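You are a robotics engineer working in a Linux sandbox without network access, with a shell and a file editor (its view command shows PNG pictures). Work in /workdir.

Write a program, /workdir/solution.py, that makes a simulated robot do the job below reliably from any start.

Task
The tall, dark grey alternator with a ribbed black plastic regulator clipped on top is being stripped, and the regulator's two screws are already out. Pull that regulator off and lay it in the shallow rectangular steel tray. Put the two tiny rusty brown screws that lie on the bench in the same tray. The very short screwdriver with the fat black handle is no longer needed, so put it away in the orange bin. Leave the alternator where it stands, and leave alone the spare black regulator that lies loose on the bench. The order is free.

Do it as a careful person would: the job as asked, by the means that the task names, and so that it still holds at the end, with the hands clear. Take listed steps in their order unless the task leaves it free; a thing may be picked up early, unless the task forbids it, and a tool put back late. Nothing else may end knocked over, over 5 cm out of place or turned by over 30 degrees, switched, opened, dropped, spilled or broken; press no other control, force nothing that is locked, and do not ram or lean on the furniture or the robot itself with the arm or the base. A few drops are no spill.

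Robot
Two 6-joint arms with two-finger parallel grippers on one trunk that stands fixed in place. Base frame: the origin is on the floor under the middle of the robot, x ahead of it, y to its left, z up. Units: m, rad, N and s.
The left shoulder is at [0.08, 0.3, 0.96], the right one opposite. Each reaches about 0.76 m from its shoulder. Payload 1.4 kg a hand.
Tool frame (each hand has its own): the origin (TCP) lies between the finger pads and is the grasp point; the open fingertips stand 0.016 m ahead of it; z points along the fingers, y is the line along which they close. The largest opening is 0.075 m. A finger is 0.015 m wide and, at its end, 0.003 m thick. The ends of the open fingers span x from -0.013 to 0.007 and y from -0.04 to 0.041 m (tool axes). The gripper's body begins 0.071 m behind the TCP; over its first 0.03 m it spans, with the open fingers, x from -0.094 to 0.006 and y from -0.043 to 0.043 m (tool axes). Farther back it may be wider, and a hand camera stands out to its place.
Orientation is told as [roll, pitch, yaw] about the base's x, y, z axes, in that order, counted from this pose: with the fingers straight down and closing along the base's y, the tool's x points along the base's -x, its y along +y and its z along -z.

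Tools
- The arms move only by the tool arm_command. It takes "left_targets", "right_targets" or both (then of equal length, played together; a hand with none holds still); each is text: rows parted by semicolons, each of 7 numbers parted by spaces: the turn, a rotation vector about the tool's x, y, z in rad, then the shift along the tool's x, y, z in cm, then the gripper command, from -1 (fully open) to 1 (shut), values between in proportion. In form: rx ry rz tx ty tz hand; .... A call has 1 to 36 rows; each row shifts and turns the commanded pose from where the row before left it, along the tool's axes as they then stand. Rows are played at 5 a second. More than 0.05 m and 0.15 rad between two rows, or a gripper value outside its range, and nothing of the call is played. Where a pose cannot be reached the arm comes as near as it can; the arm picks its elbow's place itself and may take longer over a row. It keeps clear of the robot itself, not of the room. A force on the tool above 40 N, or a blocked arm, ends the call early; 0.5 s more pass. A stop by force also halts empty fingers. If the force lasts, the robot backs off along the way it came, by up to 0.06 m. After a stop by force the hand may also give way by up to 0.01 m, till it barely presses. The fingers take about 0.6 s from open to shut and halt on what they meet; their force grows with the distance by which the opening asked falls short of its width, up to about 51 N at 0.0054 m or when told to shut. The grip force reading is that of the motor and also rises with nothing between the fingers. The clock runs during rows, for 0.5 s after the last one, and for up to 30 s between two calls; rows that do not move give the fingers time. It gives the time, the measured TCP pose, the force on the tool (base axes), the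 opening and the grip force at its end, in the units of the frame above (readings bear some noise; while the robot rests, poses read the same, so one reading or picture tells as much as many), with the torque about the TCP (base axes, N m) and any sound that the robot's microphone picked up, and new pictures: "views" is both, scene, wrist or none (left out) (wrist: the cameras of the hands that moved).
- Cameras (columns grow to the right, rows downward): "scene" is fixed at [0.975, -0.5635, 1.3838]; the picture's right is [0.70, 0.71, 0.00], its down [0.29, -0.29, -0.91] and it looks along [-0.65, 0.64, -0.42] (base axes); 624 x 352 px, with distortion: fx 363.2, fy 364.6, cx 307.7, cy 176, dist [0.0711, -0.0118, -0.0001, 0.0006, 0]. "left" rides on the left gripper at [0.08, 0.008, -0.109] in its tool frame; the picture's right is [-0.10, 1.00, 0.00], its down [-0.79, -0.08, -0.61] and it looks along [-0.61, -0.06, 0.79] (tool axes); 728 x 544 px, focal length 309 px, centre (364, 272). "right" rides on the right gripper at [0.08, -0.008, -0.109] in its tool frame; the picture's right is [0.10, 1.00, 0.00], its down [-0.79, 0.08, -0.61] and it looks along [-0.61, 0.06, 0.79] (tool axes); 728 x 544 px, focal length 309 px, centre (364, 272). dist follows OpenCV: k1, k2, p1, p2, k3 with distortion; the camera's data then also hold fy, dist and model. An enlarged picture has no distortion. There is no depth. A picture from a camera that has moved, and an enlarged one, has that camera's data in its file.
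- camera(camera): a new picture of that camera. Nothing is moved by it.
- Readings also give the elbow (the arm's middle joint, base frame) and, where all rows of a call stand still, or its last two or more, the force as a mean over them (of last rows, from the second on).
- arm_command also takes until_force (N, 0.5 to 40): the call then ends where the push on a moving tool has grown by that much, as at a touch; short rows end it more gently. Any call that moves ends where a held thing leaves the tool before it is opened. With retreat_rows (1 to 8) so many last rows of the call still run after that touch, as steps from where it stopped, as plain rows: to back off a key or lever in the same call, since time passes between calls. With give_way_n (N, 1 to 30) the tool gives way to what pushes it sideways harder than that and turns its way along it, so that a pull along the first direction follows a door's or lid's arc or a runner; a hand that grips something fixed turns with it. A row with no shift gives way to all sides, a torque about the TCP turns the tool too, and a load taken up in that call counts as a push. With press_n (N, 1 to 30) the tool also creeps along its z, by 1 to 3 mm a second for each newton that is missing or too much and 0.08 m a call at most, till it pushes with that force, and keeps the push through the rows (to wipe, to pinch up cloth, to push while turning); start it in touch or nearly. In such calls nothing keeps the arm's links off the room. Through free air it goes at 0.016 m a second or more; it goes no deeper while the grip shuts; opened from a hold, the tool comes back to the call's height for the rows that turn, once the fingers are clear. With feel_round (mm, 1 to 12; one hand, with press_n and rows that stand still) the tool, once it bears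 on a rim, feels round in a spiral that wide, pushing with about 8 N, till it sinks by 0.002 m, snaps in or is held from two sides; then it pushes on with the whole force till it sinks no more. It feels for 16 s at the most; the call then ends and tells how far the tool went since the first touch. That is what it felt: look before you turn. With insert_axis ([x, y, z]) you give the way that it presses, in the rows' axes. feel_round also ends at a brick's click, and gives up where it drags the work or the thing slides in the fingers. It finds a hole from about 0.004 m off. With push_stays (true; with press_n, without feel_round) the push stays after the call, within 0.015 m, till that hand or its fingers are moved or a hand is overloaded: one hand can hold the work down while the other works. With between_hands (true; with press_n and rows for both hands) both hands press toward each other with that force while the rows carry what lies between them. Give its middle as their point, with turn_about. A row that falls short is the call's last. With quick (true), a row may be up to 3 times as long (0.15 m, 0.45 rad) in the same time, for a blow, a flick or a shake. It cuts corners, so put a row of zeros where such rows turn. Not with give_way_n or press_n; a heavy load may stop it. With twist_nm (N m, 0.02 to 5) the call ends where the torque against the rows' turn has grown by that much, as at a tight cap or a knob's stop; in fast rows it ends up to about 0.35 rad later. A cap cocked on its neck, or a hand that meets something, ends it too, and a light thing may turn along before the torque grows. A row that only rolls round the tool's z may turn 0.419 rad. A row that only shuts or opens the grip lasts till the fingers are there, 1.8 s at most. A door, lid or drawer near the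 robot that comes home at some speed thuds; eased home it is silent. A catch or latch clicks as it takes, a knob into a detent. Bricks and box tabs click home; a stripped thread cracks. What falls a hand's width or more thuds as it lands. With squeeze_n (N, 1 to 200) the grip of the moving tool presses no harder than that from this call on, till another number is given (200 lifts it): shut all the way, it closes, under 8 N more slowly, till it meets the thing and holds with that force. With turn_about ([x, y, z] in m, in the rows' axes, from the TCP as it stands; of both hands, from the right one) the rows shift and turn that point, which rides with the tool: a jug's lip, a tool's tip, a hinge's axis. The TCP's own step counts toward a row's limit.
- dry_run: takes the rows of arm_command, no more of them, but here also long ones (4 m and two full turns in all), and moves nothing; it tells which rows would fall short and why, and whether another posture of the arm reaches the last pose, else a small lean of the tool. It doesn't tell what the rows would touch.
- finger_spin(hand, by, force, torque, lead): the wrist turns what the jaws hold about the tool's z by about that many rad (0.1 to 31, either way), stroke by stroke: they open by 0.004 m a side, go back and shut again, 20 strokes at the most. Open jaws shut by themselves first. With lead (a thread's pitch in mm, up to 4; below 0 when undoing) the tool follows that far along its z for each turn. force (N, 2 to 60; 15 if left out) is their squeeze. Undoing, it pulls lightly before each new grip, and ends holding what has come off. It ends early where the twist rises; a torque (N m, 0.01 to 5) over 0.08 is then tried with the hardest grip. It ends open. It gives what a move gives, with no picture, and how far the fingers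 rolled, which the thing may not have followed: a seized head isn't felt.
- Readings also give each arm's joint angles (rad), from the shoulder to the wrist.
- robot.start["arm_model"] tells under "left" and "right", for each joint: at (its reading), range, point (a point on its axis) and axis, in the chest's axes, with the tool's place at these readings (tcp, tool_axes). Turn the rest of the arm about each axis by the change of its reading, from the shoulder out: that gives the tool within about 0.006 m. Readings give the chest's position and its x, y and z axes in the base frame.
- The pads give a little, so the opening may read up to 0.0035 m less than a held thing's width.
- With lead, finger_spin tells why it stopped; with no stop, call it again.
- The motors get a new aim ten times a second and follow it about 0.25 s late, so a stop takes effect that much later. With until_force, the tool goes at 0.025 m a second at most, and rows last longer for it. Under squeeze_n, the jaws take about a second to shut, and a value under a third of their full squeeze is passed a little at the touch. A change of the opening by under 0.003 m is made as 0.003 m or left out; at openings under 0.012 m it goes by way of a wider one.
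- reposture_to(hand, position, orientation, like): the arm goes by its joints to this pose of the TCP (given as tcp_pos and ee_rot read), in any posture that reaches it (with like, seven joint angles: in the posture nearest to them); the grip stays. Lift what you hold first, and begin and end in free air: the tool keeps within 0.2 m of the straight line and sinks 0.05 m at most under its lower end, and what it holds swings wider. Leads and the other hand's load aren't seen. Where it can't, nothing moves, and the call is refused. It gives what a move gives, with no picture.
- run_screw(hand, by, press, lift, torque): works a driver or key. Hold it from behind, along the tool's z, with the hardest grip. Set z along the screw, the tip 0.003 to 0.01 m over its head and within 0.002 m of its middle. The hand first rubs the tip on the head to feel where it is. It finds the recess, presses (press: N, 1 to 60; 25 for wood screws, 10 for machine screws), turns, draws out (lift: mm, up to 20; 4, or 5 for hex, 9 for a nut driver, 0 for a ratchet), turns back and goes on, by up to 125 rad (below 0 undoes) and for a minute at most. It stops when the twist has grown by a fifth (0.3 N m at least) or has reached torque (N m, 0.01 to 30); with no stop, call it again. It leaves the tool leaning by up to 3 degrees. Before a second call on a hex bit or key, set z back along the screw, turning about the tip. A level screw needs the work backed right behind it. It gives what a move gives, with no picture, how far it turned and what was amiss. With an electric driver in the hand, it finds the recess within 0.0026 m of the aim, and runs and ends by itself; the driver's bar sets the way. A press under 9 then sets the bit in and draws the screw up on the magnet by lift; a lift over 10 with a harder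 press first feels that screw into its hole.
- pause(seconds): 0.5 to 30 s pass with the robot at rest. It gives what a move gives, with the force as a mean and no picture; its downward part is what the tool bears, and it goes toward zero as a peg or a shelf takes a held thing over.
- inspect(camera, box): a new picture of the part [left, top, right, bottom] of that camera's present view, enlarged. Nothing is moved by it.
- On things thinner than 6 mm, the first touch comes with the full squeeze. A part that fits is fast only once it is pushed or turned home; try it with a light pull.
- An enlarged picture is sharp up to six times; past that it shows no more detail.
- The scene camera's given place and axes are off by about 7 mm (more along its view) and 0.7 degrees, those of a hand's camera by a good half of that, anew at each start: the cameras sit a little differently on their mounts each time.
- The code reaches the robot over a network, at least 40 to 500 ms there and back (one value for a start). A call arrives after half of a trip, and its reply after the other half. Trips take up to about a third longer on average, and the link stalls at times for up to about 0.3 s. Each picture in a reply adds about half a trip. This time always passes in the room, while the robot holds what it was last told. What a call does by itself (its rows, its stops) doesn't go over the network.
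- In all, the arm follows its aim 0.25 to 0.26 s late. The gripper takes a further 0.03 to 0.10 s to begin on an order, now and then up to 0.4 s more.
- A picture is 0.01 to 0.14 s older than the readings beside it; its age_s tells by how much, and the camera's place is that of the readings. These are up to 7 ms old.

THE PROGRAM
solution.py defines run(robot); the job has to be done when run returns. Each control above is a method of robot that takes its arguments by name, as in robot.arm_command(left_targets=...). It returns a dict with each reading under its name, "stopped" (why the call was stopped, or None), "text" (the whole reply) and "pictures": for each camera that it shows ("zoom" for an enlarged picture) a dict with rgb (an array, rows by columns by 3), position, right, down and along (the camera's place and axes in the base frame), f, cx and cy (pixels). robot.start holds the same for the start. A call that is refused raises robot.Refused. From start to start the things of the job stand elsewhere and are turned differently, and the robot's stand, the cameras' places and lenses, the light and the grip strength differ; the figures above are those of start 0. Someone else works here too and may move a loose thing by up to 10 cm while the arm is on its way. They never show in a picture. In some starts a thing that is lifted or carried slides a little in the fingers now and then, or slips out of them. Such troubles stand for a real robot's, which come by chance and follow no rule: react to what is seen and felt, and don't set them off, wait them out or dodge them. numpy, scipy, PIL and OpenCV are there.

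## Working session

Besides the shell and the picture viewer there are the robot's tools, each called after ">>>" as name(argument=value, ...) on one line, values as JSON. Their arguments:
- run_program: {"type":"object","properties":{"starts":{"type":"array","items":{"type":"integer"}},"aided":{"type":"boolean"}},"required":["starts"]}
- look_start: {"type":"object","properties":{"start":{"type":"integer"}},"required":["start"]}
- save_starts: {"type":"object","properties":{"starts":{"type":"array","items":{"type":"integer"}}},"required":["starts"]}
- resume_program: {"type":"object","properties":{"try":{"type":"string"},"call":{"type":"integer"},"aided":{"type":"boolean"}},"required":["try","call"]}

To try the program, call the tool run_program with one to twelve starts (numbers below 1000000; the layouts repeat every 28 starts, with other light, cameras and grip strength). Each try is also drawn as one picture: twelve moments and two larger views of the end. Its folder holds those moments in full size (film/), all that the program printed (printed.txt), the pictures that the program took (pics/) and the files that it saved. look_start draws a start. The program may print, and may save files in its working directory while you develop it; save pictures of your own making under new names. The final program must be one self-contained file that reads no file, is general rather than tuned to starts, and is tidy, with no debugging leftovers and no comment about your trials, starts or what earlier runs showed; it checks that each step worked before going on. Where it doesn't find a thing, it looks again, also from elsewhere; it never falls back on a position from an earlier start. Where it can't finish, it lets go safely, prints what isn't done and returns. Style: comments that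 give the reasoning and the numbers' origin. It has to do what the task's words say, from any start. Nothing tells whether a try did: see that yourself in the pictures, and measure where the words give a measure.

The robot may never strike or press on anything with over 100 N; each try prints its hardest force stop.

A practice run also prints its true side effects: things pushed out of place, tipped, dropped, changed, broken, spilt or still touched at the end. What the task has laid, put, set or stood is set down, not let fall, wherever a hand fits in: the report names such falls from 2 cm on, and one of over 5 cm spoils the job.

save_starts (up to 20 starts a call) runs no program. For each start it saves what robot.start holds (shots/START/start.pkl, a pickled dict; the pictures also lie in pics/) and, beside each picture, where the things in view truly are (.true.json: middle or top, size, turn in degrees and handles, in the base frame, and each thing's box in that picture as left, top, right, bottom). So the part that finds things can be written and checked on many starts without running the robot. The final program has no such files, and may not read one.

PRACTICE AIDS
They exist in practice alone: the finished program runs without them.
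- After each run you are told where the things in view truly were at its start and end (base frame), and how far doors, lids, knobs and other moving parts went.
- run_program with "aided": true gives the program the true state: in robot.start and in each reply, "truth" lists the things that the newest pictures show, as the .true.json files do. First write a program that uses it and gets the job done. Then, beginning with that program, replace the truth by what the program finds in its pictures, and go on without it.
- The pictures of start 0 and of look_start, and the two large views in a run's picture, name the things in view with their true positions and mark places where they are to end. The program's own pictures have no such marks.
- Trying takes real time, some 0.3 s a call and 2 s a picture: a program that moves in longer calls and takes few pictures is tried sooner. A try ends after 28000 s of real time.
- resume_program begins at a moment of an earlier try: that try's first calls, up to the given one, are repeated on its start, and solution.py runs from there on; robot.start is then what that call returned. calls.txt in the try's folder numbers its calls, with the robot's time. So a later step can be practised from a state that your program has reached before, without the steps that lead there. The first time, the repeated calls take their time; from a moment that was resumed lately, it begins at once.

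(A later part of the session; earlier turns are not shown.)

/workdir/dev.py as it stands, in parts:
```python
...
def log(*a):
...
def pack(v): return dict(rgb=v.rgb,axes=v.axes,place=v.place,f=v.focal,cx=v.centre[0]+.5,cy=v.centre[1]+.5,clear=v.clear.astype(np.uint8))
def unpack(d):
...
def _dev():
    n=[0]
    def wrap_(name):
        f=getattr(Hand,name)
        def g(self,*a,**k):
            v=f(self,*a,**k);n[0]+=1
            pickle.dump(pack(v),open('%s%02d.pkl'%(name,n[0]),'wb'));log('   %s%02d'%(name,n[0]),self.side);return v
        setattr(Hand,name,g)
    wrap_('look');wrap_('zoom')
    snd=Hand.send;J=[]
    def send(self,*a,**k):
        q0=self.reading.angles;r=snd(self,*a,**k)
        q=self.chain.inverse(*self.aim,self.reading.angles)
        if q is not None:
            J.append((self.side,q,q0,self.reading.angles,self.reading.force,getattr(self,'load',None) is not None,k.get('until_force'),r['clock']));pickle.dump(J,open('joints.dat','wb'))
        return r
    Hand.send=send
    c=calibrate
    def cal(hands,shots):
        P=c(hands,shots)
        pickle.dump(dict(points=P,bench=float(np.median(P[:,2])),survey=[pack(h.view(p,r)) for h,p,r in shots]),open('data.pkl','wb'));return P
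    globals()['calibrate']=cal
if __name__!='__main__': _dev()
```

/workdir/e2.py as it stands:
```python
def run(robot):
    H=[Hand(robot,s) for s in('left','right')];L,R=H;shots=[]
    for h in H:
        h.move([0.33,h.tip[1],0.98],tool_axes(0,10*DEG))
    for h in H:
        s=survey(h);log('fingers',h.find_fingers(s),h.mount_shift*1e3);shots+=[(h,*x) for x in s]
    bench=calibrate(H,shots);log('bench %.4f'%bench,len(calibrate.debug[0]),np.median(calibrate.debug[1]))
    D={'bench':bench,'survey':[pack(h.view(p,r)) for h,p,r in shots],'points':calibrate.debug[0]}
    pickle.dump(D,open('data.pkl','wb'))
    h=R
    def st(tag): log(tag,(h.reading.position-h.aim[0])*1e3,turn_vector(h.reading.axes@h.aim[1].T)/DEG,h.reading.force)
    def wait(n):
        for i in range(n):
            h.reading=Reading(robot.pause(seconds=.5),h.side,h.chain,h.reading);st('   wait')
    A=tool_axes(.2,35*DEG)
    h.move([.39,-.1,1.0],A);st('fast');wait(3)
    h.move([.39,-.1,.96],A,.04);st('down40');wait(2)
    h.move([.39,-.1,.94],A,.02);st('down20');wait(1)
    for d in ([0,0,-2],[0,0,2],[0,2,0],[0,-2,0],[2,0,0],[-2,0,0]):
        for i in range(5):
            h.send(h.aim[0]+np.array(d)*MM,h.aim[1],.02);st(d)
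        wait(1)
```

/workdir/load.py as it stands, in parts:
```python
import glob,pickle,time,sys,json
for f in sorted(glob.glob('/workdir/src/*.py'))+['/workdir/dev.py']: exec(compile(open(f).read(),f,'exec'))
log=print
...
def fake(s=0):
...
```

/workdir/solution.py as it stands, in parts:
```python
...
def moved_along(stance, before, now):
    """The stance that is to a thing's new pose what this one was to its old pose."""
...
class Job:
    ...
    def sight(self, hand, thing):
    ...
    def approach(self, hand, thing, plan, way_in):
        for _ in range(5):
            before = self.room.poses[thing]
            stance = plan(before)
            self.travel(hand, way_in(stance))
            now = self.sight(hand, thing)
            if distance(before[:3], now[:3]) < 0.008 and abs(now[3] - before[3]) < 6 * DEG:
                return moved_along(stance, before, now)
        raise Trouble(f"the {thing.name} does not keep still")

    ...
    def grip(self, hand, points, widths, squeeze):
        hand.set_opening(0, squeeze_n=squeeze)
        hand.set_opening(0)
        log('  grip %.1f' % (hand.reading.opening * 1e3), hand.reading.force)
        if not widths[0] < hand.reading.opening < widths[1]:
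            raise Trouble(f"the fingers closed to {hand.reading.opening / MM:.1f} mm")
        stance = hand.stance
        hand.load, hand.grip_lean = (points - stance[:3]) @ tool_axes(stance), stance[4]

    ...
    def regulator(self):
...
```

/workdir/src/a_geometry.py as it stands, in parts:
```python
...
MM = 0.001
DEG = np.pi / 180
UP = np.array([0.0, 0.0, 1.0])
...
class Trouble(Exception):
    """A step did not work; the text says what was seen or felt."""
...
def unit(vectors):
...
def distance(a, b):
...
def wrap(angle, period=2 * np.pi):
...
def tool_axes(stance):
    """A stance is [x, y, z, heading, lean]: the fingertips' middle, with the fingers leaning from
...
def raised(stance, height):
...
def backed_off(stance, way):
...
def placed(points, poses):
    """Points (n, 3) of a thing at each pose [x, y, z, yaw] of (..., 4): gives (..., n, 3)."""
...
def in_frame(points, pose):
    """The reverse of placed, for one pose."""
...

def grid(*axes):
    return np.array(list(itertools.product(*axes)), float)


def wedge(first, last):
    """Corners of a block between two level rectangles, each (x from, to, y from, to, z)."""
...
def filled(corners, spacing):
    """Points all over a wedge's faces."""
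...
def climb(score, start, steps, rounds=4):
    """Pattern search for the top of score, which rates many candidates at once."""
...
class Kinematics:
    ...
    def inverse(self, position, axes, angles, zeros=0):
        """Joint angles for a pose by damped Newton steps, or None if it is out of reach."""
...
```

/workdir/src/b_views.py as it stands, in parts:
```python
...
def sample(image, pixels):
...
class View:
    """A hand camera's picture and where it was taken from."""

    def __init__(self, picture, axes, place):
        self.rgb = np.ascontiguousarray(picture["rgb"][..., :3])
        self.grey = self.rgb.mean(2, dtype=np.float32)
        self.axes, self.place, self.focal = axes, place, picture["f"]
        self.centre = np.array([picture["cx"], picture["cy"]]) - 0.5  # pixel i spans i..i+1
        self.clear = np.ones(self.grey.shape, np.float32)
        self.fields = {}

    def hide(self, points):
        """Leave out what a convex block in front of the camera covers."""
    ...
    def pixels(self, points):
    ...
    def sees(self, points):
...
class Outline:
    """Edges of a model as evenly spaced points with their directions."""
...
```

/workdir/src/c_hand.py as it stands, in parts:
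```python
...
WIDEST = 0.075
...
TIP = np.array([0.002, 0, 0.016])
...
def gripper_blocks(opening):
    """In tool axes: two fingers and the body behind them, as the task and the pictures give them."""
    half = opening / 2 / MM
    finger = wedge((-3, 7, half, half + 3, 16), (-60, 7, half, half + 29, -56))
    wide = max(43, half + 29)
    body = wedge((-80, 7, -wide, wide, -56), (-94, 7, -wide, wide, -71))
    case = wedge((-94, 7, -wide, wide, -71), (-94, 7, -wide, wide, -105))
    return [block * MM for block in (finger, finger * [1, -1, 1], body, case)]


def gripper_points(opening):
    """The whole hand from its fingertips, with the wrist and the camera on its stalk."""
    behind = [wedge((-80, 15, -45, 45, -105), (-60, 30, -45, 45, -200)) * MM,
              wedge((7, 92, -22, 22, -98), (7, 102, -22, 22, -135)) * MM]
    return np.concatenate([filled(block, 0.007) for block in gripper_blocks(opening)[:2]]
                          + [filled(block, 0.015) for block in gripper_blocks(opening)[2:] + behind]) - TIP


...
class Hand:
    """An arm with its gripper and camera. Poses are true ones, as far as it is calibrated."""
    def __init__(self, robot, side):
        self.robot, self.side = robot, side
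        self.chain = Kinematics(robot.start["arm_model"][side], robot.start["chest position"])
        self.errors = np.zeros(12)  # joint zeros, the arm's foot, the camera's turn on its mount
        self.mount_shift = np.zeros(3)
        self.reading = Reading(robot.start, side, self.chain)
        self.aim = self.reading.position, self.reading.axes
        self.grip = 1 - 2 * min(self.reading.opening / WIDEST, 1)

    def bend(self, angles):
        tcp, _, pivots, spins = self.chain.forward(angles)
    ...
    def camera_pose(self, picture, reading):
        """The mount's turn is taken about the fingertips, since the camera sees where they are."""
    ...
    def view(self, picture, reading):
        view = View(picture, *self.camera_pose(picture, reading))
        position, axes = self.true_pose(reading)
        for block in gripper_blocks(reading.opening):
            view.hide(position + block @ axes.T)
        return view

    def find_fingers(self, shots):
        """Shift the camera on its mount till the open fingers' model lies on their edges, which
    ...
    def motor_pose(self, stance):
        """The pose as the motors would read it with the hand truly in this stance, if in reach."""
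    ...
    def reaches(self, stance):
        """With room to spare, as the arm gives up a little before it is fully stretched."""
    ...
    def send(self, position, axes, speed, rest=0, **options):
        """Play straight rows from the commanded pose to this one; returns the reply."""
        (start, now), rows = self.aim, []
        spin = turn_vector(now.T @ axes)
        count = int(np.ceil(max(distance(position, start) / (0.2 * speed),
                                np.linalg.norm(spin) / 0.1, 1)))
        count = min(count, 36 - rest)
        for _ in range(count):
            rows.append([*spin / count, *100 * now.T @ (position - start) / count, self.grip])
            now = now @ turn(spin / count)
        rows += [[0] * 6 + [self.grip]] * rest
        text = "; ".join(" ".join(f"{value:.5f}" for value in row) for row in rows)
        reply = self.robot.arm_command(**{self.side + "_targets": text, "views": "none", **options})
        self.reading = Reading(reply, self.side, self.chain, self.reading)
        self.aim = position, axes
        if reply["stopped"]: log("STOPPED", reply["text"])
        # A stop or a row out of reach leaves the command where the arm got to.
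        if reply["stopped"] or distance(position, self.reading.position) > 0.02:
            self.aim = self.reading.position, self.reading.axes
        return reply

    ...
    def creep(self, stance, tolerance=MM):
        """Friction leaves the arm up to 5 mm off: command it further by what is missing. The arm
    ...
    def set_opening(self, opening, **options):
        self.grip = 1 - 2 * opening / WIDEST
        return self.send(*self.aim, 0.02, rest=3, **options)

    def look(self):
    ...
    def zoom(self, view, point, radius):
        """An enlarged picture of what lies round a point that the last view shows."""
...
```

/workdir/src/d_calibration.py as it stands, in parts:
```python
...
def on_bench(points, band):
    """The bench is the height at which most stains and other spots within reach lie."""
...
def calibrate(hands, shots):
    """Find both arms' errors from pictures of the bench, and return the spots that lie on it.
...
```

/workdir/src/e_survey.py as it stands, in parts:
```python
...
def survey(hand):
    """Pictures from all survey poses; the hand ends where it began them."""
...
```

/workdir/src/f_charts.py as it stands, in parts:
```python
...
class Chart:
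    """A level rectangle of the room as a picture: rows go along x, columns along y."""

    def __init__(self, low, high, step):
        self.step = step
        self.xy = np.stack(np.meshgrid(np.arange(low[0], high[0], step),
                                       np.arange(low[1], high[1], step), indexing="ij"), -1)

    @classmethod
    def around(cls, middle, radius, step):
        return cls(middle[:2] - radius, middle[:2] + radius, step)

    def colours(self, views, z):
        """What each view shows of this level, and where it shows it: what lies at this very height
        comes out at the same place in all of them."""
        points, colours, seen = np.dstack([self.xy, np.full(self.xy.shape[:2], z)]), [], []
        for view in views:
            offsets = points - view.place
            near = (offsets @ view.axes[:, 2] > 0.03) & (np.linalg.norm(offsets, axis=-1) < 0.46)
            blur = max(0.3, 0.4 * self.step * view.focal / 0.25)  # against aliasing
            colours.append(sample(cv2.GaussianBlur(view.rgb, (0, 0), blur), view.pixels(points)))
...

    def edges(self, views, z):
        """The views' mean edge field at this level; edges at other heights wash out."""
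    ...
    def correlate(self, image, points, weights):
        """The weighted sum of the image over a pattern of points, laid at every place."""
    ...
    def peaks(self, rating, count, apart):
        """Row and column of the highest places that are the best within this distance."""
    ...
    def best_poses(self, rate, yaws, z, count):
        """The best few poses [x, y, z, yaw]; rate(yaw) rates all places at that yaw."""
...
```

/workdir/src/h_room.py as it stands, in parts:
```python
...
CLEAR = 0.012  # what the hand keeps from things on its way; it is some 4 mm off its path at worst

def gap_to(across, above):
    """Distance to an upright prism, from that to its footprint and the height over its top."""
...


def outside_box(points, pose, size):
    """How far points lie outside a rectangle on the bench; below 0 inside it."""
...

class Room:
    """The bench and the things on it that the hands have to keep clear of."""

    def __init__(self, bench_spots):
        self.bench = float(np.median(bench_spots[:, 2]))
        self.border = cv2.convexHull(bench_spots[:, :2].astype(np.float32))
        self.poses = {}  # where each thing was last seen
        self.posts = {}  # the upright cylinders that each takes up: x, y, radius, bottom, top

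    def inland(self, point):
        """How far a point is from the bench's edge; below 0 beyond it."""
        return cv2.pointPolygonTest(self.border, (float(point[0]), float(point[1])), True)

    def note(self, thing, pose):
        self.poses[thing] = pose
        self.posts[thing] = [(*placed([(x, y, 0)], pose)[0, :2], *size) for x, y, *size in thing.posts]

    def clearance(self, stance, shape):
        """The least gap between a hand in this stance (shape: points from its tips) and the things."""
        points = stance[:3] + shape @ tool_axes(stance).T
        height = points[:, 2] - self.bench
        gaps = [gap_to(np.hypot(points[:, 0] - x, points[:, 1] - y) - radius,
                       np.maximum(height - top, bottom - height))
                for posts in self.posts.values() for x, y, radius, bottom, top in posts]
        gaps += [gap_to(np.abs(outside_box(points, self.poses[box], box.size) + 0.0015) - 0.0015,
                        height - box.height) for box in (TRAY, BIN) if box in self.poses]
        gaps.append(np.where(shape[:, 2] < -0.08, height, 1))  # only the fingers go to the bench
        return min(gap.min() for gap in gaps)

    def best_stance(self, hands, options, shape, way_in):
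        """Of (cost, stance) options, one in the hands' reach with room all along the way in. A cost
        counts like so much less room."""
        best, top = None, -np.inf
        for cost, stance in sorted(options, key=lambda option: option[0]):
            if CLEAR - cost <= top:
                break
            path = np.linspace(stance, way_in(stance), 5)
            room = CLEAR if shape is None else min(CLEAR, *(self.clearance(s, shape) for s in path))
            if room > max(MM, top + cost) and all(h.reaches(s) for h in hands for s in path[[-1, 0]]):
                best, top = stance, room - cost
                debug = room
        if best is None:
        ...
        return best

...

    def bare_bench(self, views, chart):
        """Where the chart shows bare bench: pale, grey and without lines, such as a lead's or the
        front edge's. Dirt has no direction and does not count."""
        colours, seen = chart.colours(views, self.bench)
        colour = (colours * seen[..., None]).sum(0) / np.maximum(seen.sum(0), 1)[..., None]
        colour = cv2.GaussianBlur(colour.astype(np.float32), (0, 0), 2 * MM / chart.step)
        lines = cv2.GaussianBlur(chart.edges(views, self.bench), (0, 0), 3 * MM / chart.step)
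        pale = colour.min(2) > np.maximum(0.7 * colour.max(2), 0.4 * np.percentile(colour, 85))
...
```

```bash
cd /workdir && mkdir -p old && cp -r src old/src_ctx3a && python3 - <<'EOF'
# ---- views / hand / calibration tweaks
s=open('src/b_views.py').read()
s=s.replace('''    def __init__(self, picture, axes, place):
        self.rgb = np.ascontiguousarray(picture["rgb"][..., :3])
''','''    def __init__(self, picture, axes, place, balance=1.0):
        self.rgb = np.clip(picture["rgb"][..., :3] * balance + 0.5, 0, 255).astype(np.uint8)
''')
open('src/b_views.py','w').write(s)
s=open('src/c_hand.py').read()
s=s.replace('''        self.mount_shift = np.zeros(3)
''','''        self.mount_shift = np.zeros(3)
        self.balance = np.ones(3)  # takes the camera's colour cast out
''')
s=s.replace('''        self.grip = 1 - 2 * min(self.reading.opening / WIDEST, 1)
''','''        self.grip = 1 - 2 * min(self.reading.opening / WIDEST, 1)
        self.home = self.load = None
''')
s=s.replace("view = View(picture, *self.camera_pose(picture, reading))","view = View(picture, *self.camera_pose(picture, reading), self.balance)")
s=s.replace('''        if reply["stopped"]: log("STOPPED", reply["text"])
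''','''        log("STOPPED", reply["stopped"], reply["clock"]) if reply["stopped"] else None
''')
s=s.replace('''        return self.send(*self.aim, 0.02, rest=3, **options)
''','''        self.send(*self.aim, 0.02, rest=3, **options)
''')
open('src/c_hand.py','w').write(s)
EOF
cat > src/g_things.py <<'EOF'


# ---------------------------------------------------------------- finding things
# Shapes are in mm, as measured in calibrated hand pictures. A pose is [x, y, z, yaw].

def mirrored(half):
    return list(half) + [(x, -y, z) for x, y, z in half[::-1]]


def arc(x, y, z, radius, first, last):
    return [(x + radius * np.cos(a), y + radius * np.sin(a), z)
            for a in np.linspace(first, last, 1 + int((last - first) / 15)) * DEG]


def rim(length, width, corner):
    x, y = length / 2 - corner, width / 2 - corner
    loop = mirrored(arc(x, y, 0, corner, 0, 90) + arc(-x, y, 0, corner, 90, 180))
    return loop + loop[:1]


def block(length, width, bottom, top):
    """Points all over a block about the origin."""
    ends = [(-length / 2, length / 2, -width / 2, width / 2, z) for z in (bottom, top)]
    return filled(wedge(*ends), 8) * MM


def alike(pose, other, tolerance):
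    """A turn counts by how far it moves a point 50 mm from the origin."""
    return max(distance(pose[:3], other[:3]), 0.05 * abs(wrap(pose[3] - other[3]))) < tolerance


def showing(views, pose):
    """The nearest few views that have this place in sight."""
    spots = pose[:3] + grid((-0.03, 0, 0.03), (-0.03, 0, 0.03), (0,))
    views = [view for view in views if view.sees(spots).mean() > 0.3]
    return sorted(views, key=lambda v: distance(v.place, pose[:3]) - v.sees(spots).mean())[:5]


def colour_at(views, points):
    """The usual colour that the views show at these points."""
    seen = [sample(v.rgb, v.pixels(points))[v.sees(points) > 0.5] for v in views]
    return np.median(np.concatenate(seen + [[(128, 128, 128)]]), 0)


class Thing:
    """Something to be found. Its least rating lies between what it gets and what clutter gets."""
    posts = ()  # upright cylinders that it takes up: x, y, radius, bottom and top over the bench
    period = np.pi  # it looks the same after this turn
    chart_step = 2 * MM

    def candidates(self, views, chart, room, last):
        """Poses with their ratings: a sweep over all places and yaws, then a fit of the best."""
        guesses = self.sweep(views, chart, room.bench + self.height) + ([] if last is None else [last])
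        return [self.fit(showing(views, pose), pose) for pose in guesses if showing(views, pose)]

    def find(self, views, area, room, proof=1.0):
        """The poses in this area at which the thing seems to be, the likeliest first."""
        last, found = room.poses.get(self), []
        for pose, rating in self.candidates(views, Chart(*area, self.chart_step), room, last):
            ahead = 0 if last is None else last[3]
            pose = np.r_[pose[:3], ahead + wrap(pose[3] - ahead, self.period)]
            unmoved = last is not None and alike(pose, last, 0.012)
            if room.inland(pose) > -0.015:
                found.append((rating * (1.5 if unmoved else 1), rating, pose))
        found.sort(key=lambda entry: -entry[0])
        log('  find', self.name, len(views), ' | '.join('%.2f %s %.1f' % (r, p[:3] * 1e3, p[3] / DEG) for _, r, p in found[:3]))
        return [pose for _, rating, pose in found if rating > proof * self.least_rating]


class EdgedThing(Thing):
    """A thing that is known by its edges and by a colour."""
    least_rating, height_step = 0.15, 0

    def sweep(self, views, chart, z):
        levels = np.round(self.outline.points[:, 2] / 0.006) * 0.006
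        levels[np.abs(self.outline.tangents[:, 2]) > 0.5] = -1  # upright edges fit no level
        fields = {level: chart.edges(views, z + level) for level in set(levels[levels >= 0])}

        def rate(yaw):
            points = placed(self.outline.points, [0, 0, 0, yaw])
            tx, ty, _ = placed(self.outline.tangents, [0, 0, 0, yaw]).T
            weights = np.array([tx * tx - ty * ty, -2 * tx * ty])
            return sum(chart.correlate(field[..., i], points[levels == level],
                                       weights[i, levels == level])
                       for level, field in fields.items() for i in (0, 1))

        poses = chart.best_poses(rate, np.arange(0, self.period, 4 * DEG), z, 30)
        return [pose for pose in poses if self.has_colour(showing(views, pose), pose)][:5]

    def fit(self, views, pose):
        """The nearest pose whose edges lie on those in the pictures, and how well they do."""
        steps = np.array([2 * MM, 2 * MM, self.height_step, 2 * DEG])
        for blur in (2, 1):
            pose, rating = climb(lambda p: self.outline.match(views, p, blur), pose, steps, 3)
            steps = steps / 2
        # Stripes and clutter match just as well a little to the side; the thing itself does not.
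        aside = np.c_[placed(grid((-7, 7), (-7, 7), (0,)) * MM, pose), [pose[3]] * 4]
        return pose, rating - max(0, self.outline.match(views, aside, 1).mean())


class Container(EdgedThing):
    """Known by the outer and the inner edge of its rim."""
    floor = 0.003  # over the bench

    def __init__(self, name, length, width, height, wall, corner, has_colour):
        rims = [rim(length - 2 * d, width - 2 * d, max(0, corner - d)) for d in (0, wall)]
        self.outline = Outline([np.array(line) * MM for line in rims], 4 * MM)
        self.name, self.has_colour = name, has_colour
        self.size, self.height = np.array([length, width]) * MM, height * MM


def is_grey(views, pose):
    colour = colour_at(views, placed(grid((-50, 0, 50), (-30, 0, 30), (0,)) * MM, pose))
    return colour.min() > 0.65 * colour.max()


def is_orange(views, pose):
    red, green, blue = colour_at(views, placed(grid((-60, 0, 60), (-30, 0, 30), (0,)) * MM, pose))
    return red > 2 * blue and green > 1.3 * blue and green > 0.3 * red


TRAY = Container("steel tray", 149, 100, 21, 2, 10, is_grey)
BIN = Container("orange bin", 170, 100, 70, 3, 0, is_orange)


# ---------------------------------------------------------------- the parts to be put away

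class Part(Thing):
    """A thing to be picked up. It has: body, points all over it; opening, of the fingers that go
    round it; widths, what a good grip may read; box, where it belongs; and places, the options
    (cost, x, y, heading) for its middle in that box."""
    squeeze = 200  # N: no limit
    depth = 0.008  # the fingertips go so far below the origin
    offsets = (-0.012, -0.006, 0, 0.006, 0.012)

    def grasps(self, pose, bearing):
        """Options (cost, stance) across the long axis; a loose thing lines up as the jaws shut."""
        return [(0.01 * abs(lean - 30 * DEG) + 0.2 * abs(x) + 0.04 * abs(wrap(turned, np.pi)),
                 self.stance_at(placed([(x, 0, 0)], pose)[0], wrap(pose[3] + turned), lean))
                for x, turned, lean in grid(self.offsets,
                                            np.add.outer((0, 180), (-20, -10, 0, 10, 20)).ravel() * DEG,
                                            np.arange(8, 53, 4) * DEG)]

    def stance_at(self, point, heading, lean):
        return backed_off(np.r_[point[:3], heading, lean], -self.depth / np.cos(lean))

    def way_in(self, stance):
        return backed_off(stance, 0.04)


class Screw(Part):
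    """A 10 mm head on a short shank, known by its colour; it mostly stands on the shank."""
    name, height, least_rating, chart_step = "screw", 0.008, 0.45, MM
    body, posts = block(10, 10, -8, 4), np.array([(0, 0, 6, 0, 16)]) * MM
    opening, widths, squeeze, depth, box = 0.024, (0.002, 0.014), 30, 0.006, TRAY
    # At the tray's near end, which leaves the rest of it to the regulator.
    places = [(0.1 * abs(x + 0.047) + 0.1 * abs(abs(y) - 0.02) + 0.004 * abs(heading), x, y, heading)
              for x, y, heading in grid(np.arange(-55, -34, 4) * MM, np.arange(-28, 29, 4) * MM,
                                        np.arange(-30, 41, 10) * DEG)]

    @staticmethod
    def rustiness(colours, step):
        """1 where a chart shows a screw's colour: darker and yellower than what is round it, with
        red over green over blue by some 10 % each. Leads, bin and copper are far more vivid."""
        own = np.log(cv2.GaussianBlur(colours, (0, 0), 1.2 * MM / step) + 8)
        around = np.log(cv2.medianBlur(colours.astype(np.uint8), 2 * round(0.016 / step) + 1) + 8.0)
        red, yellow = own[..., 0] - own[..., 1], own[..., 1] - own[..., 2]
        cues = [(around - own).mean(2) / 0.25, (yellow - around[..., 1] + around[..., 2]) / 0.035,
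                red / 0.03, (0.24 - red) / 0.06, (0.22 - yellow) / 0.06,
                (0.45 - np.ptp(around, axis=2)) / 0.1]
        return np.clip(cues, 0, 1).prod(0)

    def candidates(self, views, chart, room, last):
        """Screw-sized rusty spots, but for those on the other things."""
        z = room.bench + self.height
        colours, seen = chart.colours(views, z)
        for colour, shown in zip(colours, seen):  # the black fingers are no background
            colour[~shown] = np.median(colour[shown], 0) if shown.any() else 0
        rust = sum(self.rustiness(colour, chart.step) * shown for colour, shown in zip(colours, seen))
        rust = (rust / np.maximum(seen.sum(0), min(len(views), 4))).astype(np.float32)
        ring = np.array(arc(0, 0, 0, 13, 0, 345)) * MM
        rating = cv2.GaussianBlur(rust, (0, 0), 2.5 * MM / chart.step)
        rating -= 2 * chart.correlate(rust, ring, 1 / len(ring))
        return [(np.r_[chart.xy[i, j], z, 0], rating[i, j]) for i, j in chart.peaks(rating, 10, 0.006)
                if not room.taken(chart.xy[i, j], but=self)]

    def grasps(self, pose, bearing):
        return [(0.004 * abs(turned) + 0.006 * lean, self.stance_at(pose, bearing + turned, lean))
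                for turned, lean in grid(np.arange(-90, 91, 10), np.arange(15, 46, 5)) * DEG]


class Screwdriver(Part):
    """Known by its handle, a black lump on a pale ground. The origin is the handle's middle, and
    x runs along it; the thin blade may be at either end."""
    name, height, least_rating = "screwdriver", 0.016, 0.45
    body = np.r_[block(62, 26, -16, 16), block(118, 4, -2, 2)]
    posts = np.array([(x, 0, 14 if abs(x) < 30 else 9, 0, 34) for x in range(-54, 55, 12)]) * MM
    opening, widths, box = 0.042, (0.021, 0.034), BIN
    places = [(0.02 * abs(x + 0.015), x, 0, 0) for x in np.arange(-20, 21, 4) * MM]
    # Rounded cross-sections along the handle: x, half the width, half the height.
    corners = np.array([(x, w * np.sign(np.cos(a)) * abs(np.cos(a)) ** 0.85,
                         h * np.sign(np.sin(a)) * abs(np.sin(a)) ** 0.85)
                        for x, w, h in ((-33, 7, 8), (-25, 13, 15), (25, 13, 15), (33, 7, 8))
                        for a in np.arange(0, 360, 22.5) * DEG]) * MM

    def sweep(self, views, chart, z):
        # Inside the handle all views see black, but for one that may have something in its way;
        # on each side of it some view sees the pale ground.
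        colours, seen = chart.colours(views, z)
        light = np.sort(np.log(colours.max(3) + 25) * seen, axis=0)[::-1]
        lightest = np.where(seen.any(0), light[0], np.log(125))
        usual = np.where(seen.sum(0) > 2, light[1 % len(views)], lightest)
        inside = grid(np.arange(-26, 27, 4), (-10, -5, 0, 5, 10), (0,)) * MM
        sides = np.array_split(Outline([np.array(rim(92, 50, 24)) * MM], 3 * MM).points, 4)

        def rate(yaw):
            within, *around = (chart.correlate(image, placed(points, [0, 0, 0, yaw]), 1 / len(points))
                               for image, points in [(usual, inside)] + [(lightest, s) for s in sides])
            return np.min(around, 0) - within

        return chart.best_poses(rate, np.arange(0, self.period, 8 * DEG), z, 10)

    def contrast(self, views, pose, width):
        """At points all round the silhouette: 1 where it is far darker inside than outside."""
        steps = []
        for view in views:
            hull = cv2.convexHull(view.pixels(placed(self.corners, pose)).astype(np.float32))[:, 0]
            hull = np.r_[hull, hull[:1]]
            run = np.r_[0, np.cumsum(np.linalg.norm(np.diff(hull, axis=0), axis=1))]
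            loop = np.stack([np.interp(np.arange(60) / 60 * run[-1], run, c) for c in hull.T], 1)
            outward = unit(np.roll(loop, -1, 0) - np.roll(loop, 1, 0)) @ [[0, -1], [1, 0]]
            gaps = width * view.focal / distance(view.place, pose[:3]) * np.array([0.3, 0.65, 1])
            out, inner = (np.log(sample(view.grey, loop + s * gaps[:, None, None] * outward) + 25)
                          for s in (1, -1))
            steps += list(np.tanh(2 * (out - inner)).mean(0)[sample(view.clear, loop) > 0.5])
        return np.pad(steps, (0, max(0, 45 - len(steps))))  # a glimpse does not count in full

    def fit(self, views, pose):
        # From some sides it is hidden, or stands against other black things.
        views = sorted(views, key=lambda v: -self.contrast([v], pose, 8 * MM).mean())[:2]
        for width in (6 * MM, 3 * MM):
            pose, match = climb(
                lambda poses: np.array([self.contrast(views, p, width).mean() for p in poses]),
                pose, [width / 2, width / 2, 0, width / 0.08], 2)
        # Other black things fill a part of this outline; only the handle has no weak stretch.
        weakest = max(np.sort(self.contrast([v], pose, 6 * MM))[:20].mean() for v in views)
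        return pose, min(match, weakest + 0.1)


class SeatedRegulator(EdgedThing, Part):
    """The regulator on the alternator. It is sought at that height, where the spare one on the
    bench cannot match. The origin is on its body's top, where that is widest; x points to its
    round cap, which sits on the alternator's shaft."""
    name, height, height_step, period = "regulator on the alternator", 0.141, 1.5 * MM, 2 * np.pi
    outline = Outline([np.array(line) * MM for line in [
        mirrored([(14, 12, 0), (14, 19.3, 0), (0, 21, 0), (-15.3, 11.8, 0), (-15.3, 9.3, 0),
                  (-28, 9.3, 0)]),  # body and socket
        mirrored([(-28, 9.3, 0), (-28, 9.3, -10.5)]),  # the socket's mouth
        mirrored([(11.5, 12, 0.9), (-6.5, 12, 0.9)]),  # the ribbed plate
        arc(44.5, 0, 11.8, 14, 0, 360),  # the cap, and then two metal strips
        *[[(18, y, 6.8), (30, y, 6.8)] for y in (-6.6, -3.8, 3.8, 6.6)]]], 1.5 * MM)
    body = np.r_[block(86, 28, -16, 0), block(10, 62, -16, -12) + (0.009, 0, 0)] + (0.015, 0, 0)
    # The alternator: its foot, its body with the rectifier, the cap, and the lug that stands out.
    posts = np.array([(44.5, 0, 55, 0, 30), (44.5, 0, 76, 30, 148), (44.5, 0, 30, 30, 156),
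                      (-39, -38.5, 13, 42, 62), (-24, -31, 15, 42, 62)]) * MM
    opening, widths = 0.058, (0.036, 0.046)

    @staticmethod
    def has_colour(views, pose):
        """The regulator is black and the alternator's body, under its cap, dark grey."""
        under = colour_at(views, placed(grid((14, 44, 74), (-30, 0, 30), (-100, -70, -40)) * MM, pose))
        own = colour_at(views, placed(grid((-20, -10, 44), (-5, 5), (0,)) * MM, pose))
        return all(colour.max() < 130 and np.ptp(colour) < 30 for colour in (under, own))

    def grasps(self, pose, bearing):
        """By the body's two sides, as upright as the arm's reach allows."""
        return [(0.01 * lean, np.r_[placed([(0.008, 0, -0.010)], pose)[0], wrap(pose[3] + flip), lean])
                for flip, lean in grid((0, 180), np.arange(36, 72, 2)) * DEG]

    def way_in(self, stance):
        """Straight up: the shaft stands 20 mm deep in the cap, and the arm may sag by as much."""
        return raised(stance, 0.048)


class Regulator(Part):
    """The regulator once it is off, whichever way up: a black patch of its size where the first
    pictures showed none. That sets it apart from the spare one."""
    name, height, least_rating = "regulator", 0.012, 0.5
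    body = block(80, 40, -12, 12)
    posts = np.array([(x, 0, 20, 0, 30) for x in (-22, 0, 22)]) * MM
    opening, widths, depth, box = 0.072, (0.018, 0.064), 0.005, TRAY
    places = [(0.1 * abs(x - 0.018) + 0.1 * abs(y) + 0.01 * abs(heading), x, y, heading)
              for x, y, heading in grid(np.arange(-22, 27, 4) * MM, np.arange(-12, 13, 6) * MM,
                                        np.arange(-10, 21, 10) * DEG)]

    def black_share(self, views, chart, room):
        """The share of the views that show black, of those that can see each place."""
        z = room.bench + self.height
        colours, seen = chart.colours(views, z)
        light = colours.max(3)
        seen &= np.array([~room.behind_alternator(view, chart.xy, z) for view in views])
        seen &= (colours.min(3) > 0.5 * light) | (light < 80)  # orange hides a place
        pale = np.array([np.percentile(view.grey, 85) for view in views])[:, None, None]
        return ((light < 0.55 * pale) & seen).sum(0) / np.maximum(seen.sum(0), 2)

    def candidates(self, views, chart, room, last):
        def disc(diameter):
            return cv2.getStructuringElement(cv2.MORPH_ELLIPSE, (round(diameter / chart.step) | 1,) * 2)

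        before = (self.black_share(room.first_views, chart, room) > 0.6).astype(np.uint8)
        before = cv2.dilate(cv2.morphologyEx(before, cv2.MORPH_OPEN, disc(0.014)), disc(0.01))
        black = (self.black_share(views, chart, room) > 0.75 * min(len(views), 2) / 2).astype(np.uint8)
        # Its glints are filled in; leads and probes are too thin to stay.
        black = cv2.morphologyEx(black & ~before, cv2.MORPH_CLOSE, disc(0.006))
        self.debug = before, black
        count, labels = cv2.connectedComponents(cv2.morphologyEx(black, cv2.MORPH_OPEN, disc(0.014)))
        found = []
        for cells in (chart.xy[labels == label] for label in range(1, count)):
            spreads, axes = np.linalg.eigh(np.cov(cells.T))
            width, length = 4 * np.sqrt(spreads)  # of an ellipse with that spread
            pose = np.r_[cells.mean(0), room.bench + self.height, np.arctan2(*axes[::-1, 1])]
            log('    blob', pose[:2] * 1e3, '%.0f x %.0f' % (length * 1e3, width * 1e3))
            found.append((pose, 1 - abs(np.log(length / 0.09)) - 0.5 * abs(np.log(width / 0.042))))
        return found


SCREWS, SCREWDRIVER, SEATED, REGULATOR = (Screw(), Screw()), Screwdriver(), SeatedRegulator(), Regulator()
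EOF
python3 - <<'EOF'
s=open('/workdir/src/h_room.py').read()
a=s.index('CLEAR = ');b=s.index('def gap_to')
s=s[:a]+'''CLEAR = 0.012  # what the hand keeps from things: friction takes it up to 7 mm off its path
DROOP = 0.010  # and so much more than that below it


'''+s[b:]
a=s.index('class Room:');b=s.index('    def bare_bench')
s=s[:a]+'''class Room:
    """The bench and the things on it that the hands have to keep clear of."""

    def __init__(self, bench_spots, views):
        self.bench = float(np.median(bench_spots[:, 2]))
        self.border = cv2.convexHull(bench_spots[:, :2].astype(np.float32))
        self.first_views = self.views = views  # of the first and of the latest look round
        self.poses = {}  # where each thing was last seen
        self.posts = {}  # the upright cylinders that each takes up: x, y, radius, bottom, top

    def inland(self, point):
        """How far a point is from the bench's edge; below 0 beyond it."""
        return cv2.pointPolygonTest(self.border, (float(point[0]), float(point[1])), True)

    def holds(self, box, part):
        body = placed(part.body, self.poses[part])
        return outside_box(body, self.poses[box], box.size).max() < 0.004  # about what looks err by

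    def note(self, thing, pose):
        """What lies in a container goes with it."""
        if isinstance(thing, Container) and thing in self.poses:
            for part in [p for p in self.posts if isinstance(p, Part) and self.holds(thing, p)]:
                self.note(part, moved_along(self.poses[part], self.poses[thing], pose))
        self.poses[thing] = pose
        self.posts[thing] = [(*placed([(x, y, 0)], pose)[0, :2], *size) for x, y, *size in thing.posts]

    def other_posts(self, but):
        return [post for thing, posts in self.posts.items() if thing is not but for post in posts]

    def taken(self, xy, but):
        return any(distance(xy, (x, y)) < radius + 2 * MM and bottom == 0
                   for x, y, radius, bottom, _ in self.other_posts(but))

    def behind_alternator(self, view, xy, z):
        """Where the line of sight to these places goes through the alternator."""
        x, y, radius, _, top = self.posts[SEATED][1]
        back = view.place[:2] - xy
        low = min(1, (self.bench + top - z) / max(view.place[2] - z, MM))
        nearest = np.clip((((x, y) - xy) * back).sum(-1) / (back * back).sum(-1), 0, low)
        return np.linalg.norm(xy + nearest[..., None] * back - (x, y), axis=-1) < radius

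    def clearance(self, stance, shape, but=None):
        """The least gap from the things to a hand in this stance; shape: points from its tips."""
        points = stance[:3] + shape @ tool_axes(stance).T
        height = points[:, 2] - self.bench
        gaps = [gap_to(np.hypot(points[:, 0] - x, points[:, 1] - y) - radius,
                       np.maximum(height - top, bottom - height))
                for x, y, radius, bottom, top in self.other_posts(but)
                if np.hypot(stance[0] - x, stance[1] - y) < 0.2 + radius]
        gaps += [gap_to(np.abs(outside_box(points, self.poses[box], box.size) + 1.5 * MM) - 1.5 * MM,
                        height - box.height) for box in (TRAY, BIN) if box in self.poses]
        gaps.append(np.where(shape[:, 2] < -0.08, height, 1))  # only the fingers go to the bench
        return min(gap.min() for gap in gaps)

    def best_stance(self, hands, options, shape, way_in, but=None):
        """Of (cost, stance) options, one in the hands' reach with room all along the way in, or
        None. A cost counts like so much less room."""
        best, top = None, -np.inf
        for cost, stance in sorted(options, key=lambda option: option[0]):
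            if CLEAR - cost <= top:
                break
            room, least, path = CLEAR, max(MM, top + cost), np.linspace(stance, way_in(stance), 5)
            for point in path:
                room = min(room, self.clearance(point, shape, but)) if room > least else room
            if room > least and all(hand.reaches(end) for hand in hands for end in path[[-1, 0]]):
                best, top = stance, room - cost
        log('  stance', hands[0].side, None if best is None else (np.r_[best[:3] * 1e3, best[3:] / DEG], 'room %.1f' % (self.clearance(best, shape, but) * 1e3)))
        return best

    def route(self, hand, goal, shape):
        """Stances between which straight moves are clear, by an A* search on a lattice along the
        direct way. A load stays low and over the bench if it can, so that a slip does no harm."""
        start = hand.stance
        ends = [(end, self.clearance(raised(end, -DROOP), shape)) for end in (start, goal)]
        inland = min(0.025, self.inland(start), self.inland(goal))

        def clear(stance):  # from a tight end the way has to lead out into the open
            needed = min(CLEAR, *(gap + 0.3 * distance(end[:3], stance[:3]) for end, gap in ends))
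            return self.clearance(raised(stance, -DROOP), shape) > needed - 3 * MM

        def risk(stance):
            high = stance[2] - max(start[2], goal[2])
            return 0 if hand.load is None else max(0, high) + 2 * max(0, inland - self.inland(stance))

        def count(a, b, spacing):  # a turn counts by how far it swings the hand's body
            return 1 + int(np.linalg.norm((b - a) * [1, 1, 1, 0.06, 0.1]) / spacing)

        def straight(a, b):
            return all(map(clear, np.linspace(a, b, 1 + count(a, b, 0.006))[1:-1]))

        if straight(start, goal):
            return [goal]
        origin, last = (0, 0, 0, 0), (count(start, goal, 0.01), 0, 0, 0)
        across = unit(np.cross(UP, goal[:3] - start[:3] + 1e-6))
        steps = np.array([(goal - start) / last[0], [*0.01 * across, 0, 0], [0, 0, 0.01, 0, 0],
                          [0, 0, 0, 15 * DEG, 0]])
        queue, parents = [(0, 0, origin, None)], {}
        while last not in parents:
            if not queue or len(parents) > 30000:
                raise Trouble(f"the {hand.side} hand finds no clear way")
            _, cost, node, parent = heapq.heappop(queue)
            if node in parents:
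                continue
            parents[node], stance = parent, start + node @ steps
            if node != origin and not (stance[2] > min(start[2], goal[2]) - MM and clear(stance)
                                       and hand.motor_pose(stance)):
                continue
            cost += 1 + risk(stance) / 0.01
            for new in node + np.r_[np.eye(4, dtype=int), -np.eye(4, dtype=int)]:
                if -3 <= new[0] <= last[0] + 3:  # the estimate is tripled, for speed
                    heapq.heappush(queue, (cost + 3 * np.abs(new - last).sum(), cost, tuple(new), node))
        nodes = [last]
        while nodes[0] != origin:
            nodes.insert(0, parents[nodes[0]])
        stances, corners = start + nodes @ steps, [0]
        while corners[-1] < len(nodes) - 1:
            corners.append(next(i for i in range(len(nodes) - 1, corners[-1], -1)
                                if i == corners[-1] + 1 or straight(stances[corners[-1]], stances[i])))
        log('  route', len(parents), len(corners) - 1)
        return list(stances[corners[1:]])

'''+s[b:]
s=s.replace('def bare_bench(self, views, chart):','def bare_bench(self, chart):').replace('chart.colours(views, self.bench)','chart.colours(self.views, self.bench)').replace('chart.edges(views, self.bench)','chart.edges(self.views, self.bench)')
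open('/workdir/src/h_room.py','w').write(s)
s=open('/workdir/src/a_geometry.py').read()
s=s.replace('''def grid(*axes):''','''def moved_along(pose, before, now):
    """The pose or stance that is to a thing's new pose what this one was to its old pose."""
    return np.r_[placed(in_frame(pose[:3], before), now)[0], pose[3] + now[3] - before[3], pose[4:]]


def grid(*axes):''')
open('/workdir/src/a_geometry.py','w').write(s)
s=open('/workdir/src/f_charts.py').read()
a=s.index('    @classmethod');b=s.index('    def colours')
s=s[:a]+s[b:]
open('/workdir/src/f_charts.py','w').write(s)
s=open('/workdir/src/c_hand.py').read()
s=s.replace("for block in (finger,","for part in (finger,").replace("return [block * MM for part","return [part * MM for part").replace("filled(block, 0.007) for block in","filled(part, 0.007) for part in").replace("filled(block, 0.015) for block in","filled(part, 0.015) for part in").replace('''        for block in gripper_blocks(reading.opening):
            view.hide(position + block @ axes.T)''','''        for corners in gripper_blocks(reading.opening):
            view.hide(position + corners @ axes.T)''')
open('/workdir/src/c_hand.py','w').write(s)
EOF
cat > src/i_job.py <<'EOF'


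# ---------------------------------------------------------------- the job

WHOLE_BENCH = (0.25, -0.6), (0.8, 0.6)  # all that the arms can reach
ATTEMPTS = 8  # rounds of looking and acting for one part; the screwdriver needs three at best


def around(point, radius=0.16):
    """An area that still holds a thing after someone has moved it by 10 cm."""
    return point[:2] - radius, point[:2] + radius


def bearing(hand, point):
    return np.arctan2(*(point[:2] - hand.chain.shoulder[:2])[::-1])


class Load:
    """What a hand holds, as points from its fingertips in the tool's axes."""

    def __init__(self, part, points, stance):
        self.part, self.lean = part, stance[4]
        self.points = (points - stance[:3]) @ tool_axes(stance)
        self.middle = (self.points.min(0) + self.points.max(0)) / 2
        self.middle = (points.mean(0) - stance[:3]) @ tool_axes(stance)

    def resting(self, x, y, floor, heading, lean):
        """The stance in which it rests on this floor with its middle at x, y."""
        axes = tool_axes([0, 0, 0, heading, lean])
        return np.r_[(x, y) - axes[:2] @ self.middle, floor - (self.points @ axes[2]).min(), heading, lean]

    def pose_below(self, stance, bench):
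        return np.r_[stance[:2] + tool_axes(stance)[:2] @ self.middle, bench + self.part.height, stance[3]]


class Job:
    def __init__(self, robot):
        self.hands = [Hand(robot, side) for side in ("left", "right")]
        self.room = None

    def prepare(self):
        """Look over the bench, calibrate the arms on it, and note where things seem to be."""
        for hand in self.hands:  # up and back from the bench's edge first
            hand.move(np.r_[0.33, hand.stance[1], hand.chain.points[1, 2] + 0.02, 0, 10 * DEG])
        shots = {hand: survey(hand) for hand in self.hands}
        for hand in self.hands:
            hand.find_fingers(shots[hand])
        spots = calibrate(self.hands, [(hand, *shot) for hand in self.hands for shot in shots[hand]])
        for hand in self.hands:
            grey = colour_at([hand.view(*shot) for shot in shots[hand]], spots)
            hand.balance, hand.home = grey.mean() / grey, hand.stance
        self.room = Room(spots, [hand.view(*shot) for hand in self.hands for shot in shots[hand]])
        log('bench %.4f' % self.room.bench)
        for thing in (TRAY, BIN, SEATED, SCREWDRIVER, *SCREWS):
            found = thing.find(self.room.views, WHOLE_BENCH, self.room, proof=0.7)
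            if found:
                self.room.note(thing, found[0])
        for thing in (SEATED, BIN, TRAY):  # the hands do not go down before these are known
            if thing not in self.room.poses:
                self.locate([thing])

    # ------------------------------------------------------------ moving

    def hand_for(self, point):
        """The hand that holds something, or else the nearer one; the one on the tray's side
        counts as 12 cm nearer, since most of the work is its own."""
        tray = self.room.poses.get(TRAY, np.zeros(3))
        return min(self.hands, key=lambda hand: (
            hand.load is None,
            distance(hand.chain.shoulder, point[:3]) - 0.12 * (hand.chain.shoulder[1] * tray[1] > 0)))

    @staticmethod
    def shape(hand, opening=0):
        points = gripper_points(max(opening, hand.reading.opening))
        return points if hand.load is None else np.r_[points, hand.load.points]

    def check_hold(self, hand):
        if hand.load is not None and hand.reading.opening < 0.0015:
            load, hand.load = hand.load, None
            self.room.poses[load.part] = load.pose_below(hand.stance, self.room.bench)
            raise Trouble(f"the {load.part.name} slipped out of the fingers")

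    def step(self, hand, stance, speed):
        stopped = hand.move(stance, speed)["stopped"]
        log('   step', hand.side, np.r_[stance[:3] * 1e3, stance[3:] / DEG], (hand.stance - stance)[:3] * 1e3, '%.1f' % (hand.reading.opening * 1e3), hand.reading.force)
        if stopped and hand.load is not None:
            hand.set_opening(0)  # time for the fingers to shut, if they are empty
        self.check_hold(hand)
        if stopped:
            raise Trouble(f"the {hand.side} hand was stopped: {stopped}")

    def travel(self, hand, goal):
        for stance in self.room.route(hand, goal, self.shape(hand)):
            self.step(hand, stance, 0.12 if hand.load is None else 0.08)

    def park(self, but=None):
        for hand in self.hands:
            if hand is not but and hand.load is None and distance(hand.stance[:3], hand.home[:3]) > 0.03:
                self.travel(hand, hand.home)

    def go_in(self, hand, stance, start):
        """From the start of the way in to its end, gently; returns what is missing of it."""
        if distance(hand.stance[:2], start[:2]) > 0.004:
            self.step(hand, start, 0.04)
        near = stance + (start - stance) * 0.008 / distance(start[:3], stance[:3])
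        stopped = hand.move(near, 0.04, until_force=18)["stopped"]  # friction alone reads up to 15 N
        miss = stance[:3] - hand.stance[:3] if stopped else hand.creep(stance)
        self.check_hold(hand)
        return miss

    # ------------------------------------------------------------ looking

    def look_at(self, point):
        """Pictures of a place from three sides, each as steep as the arm's reach allows."""
        hand, views = self.hand_for(point), []
        self.park(but=hand)
        sides = (30, 0, -30) if hand.stance[1] > point[1] else (-30, 0, 30)
        for side in sides:
            options = [(0.03 * lean + 0.1 * way + 0.02 * abs(turned),
                        backed_off(np.r_[point[:3], bearing(hand, point) - side * DEG + turned, lean], way))
                       for way, turned, lean in grid((0.11, 0.14, 0.18, 0.22), np.arange(-20, 21, 10) * DEG,
                                                     np.arange(10, 61, 5) * DEG)]
            stance = self.room.best_stance([hand], options, self.shape(hand), lambda s: raised(s, -0.025))
            if stance is not None:
                self.travel(hand, stance)
                views.append(hand.look())
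        for box in (TRAY, BIN):
            if views and box in self.room.poses and distance(self.room.poses[box][:2], point[:2]) < 0.16:
                for pose in box.find(views, around(self.room.poses[box], 0.2), self.room, 1.4)[:1]:
                    self.room.note(box, pose)
        return views

    def leads(self, thing):
        """Places to look at: where the thing was, where a new look round suggests, and the nooks
        that this does not see into."""
        room = self.room
        if thing in room.poses:
            yield room.poses[thing]
        self.park()
        room.views = [hand.view(*shot) for hand in self.hands if hand.load is None for shot in survey(hand)]
        yield from thing.find(room.views, WHOLE_BENCH, room, proof=0.4)[:3]
        nooks = [room.poses[box][:2] for box in (TRAY, BIN) if box in room.poses]
        if SEATED in room.poses:
            nooks += list(placed(grid((0.04,), (-0.12, 0.12), (0,)), room.poses[SEATED])[:, :2])
        for xy in nooks:
            yield np.r_[xy, room.bench + thing.height]

    def locate(self, forms):
        """Find a thing in one of the forms that it may have now; returns that form."""
        for lead in self.leads(forms[0]):
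            views = self.look_at(lead)
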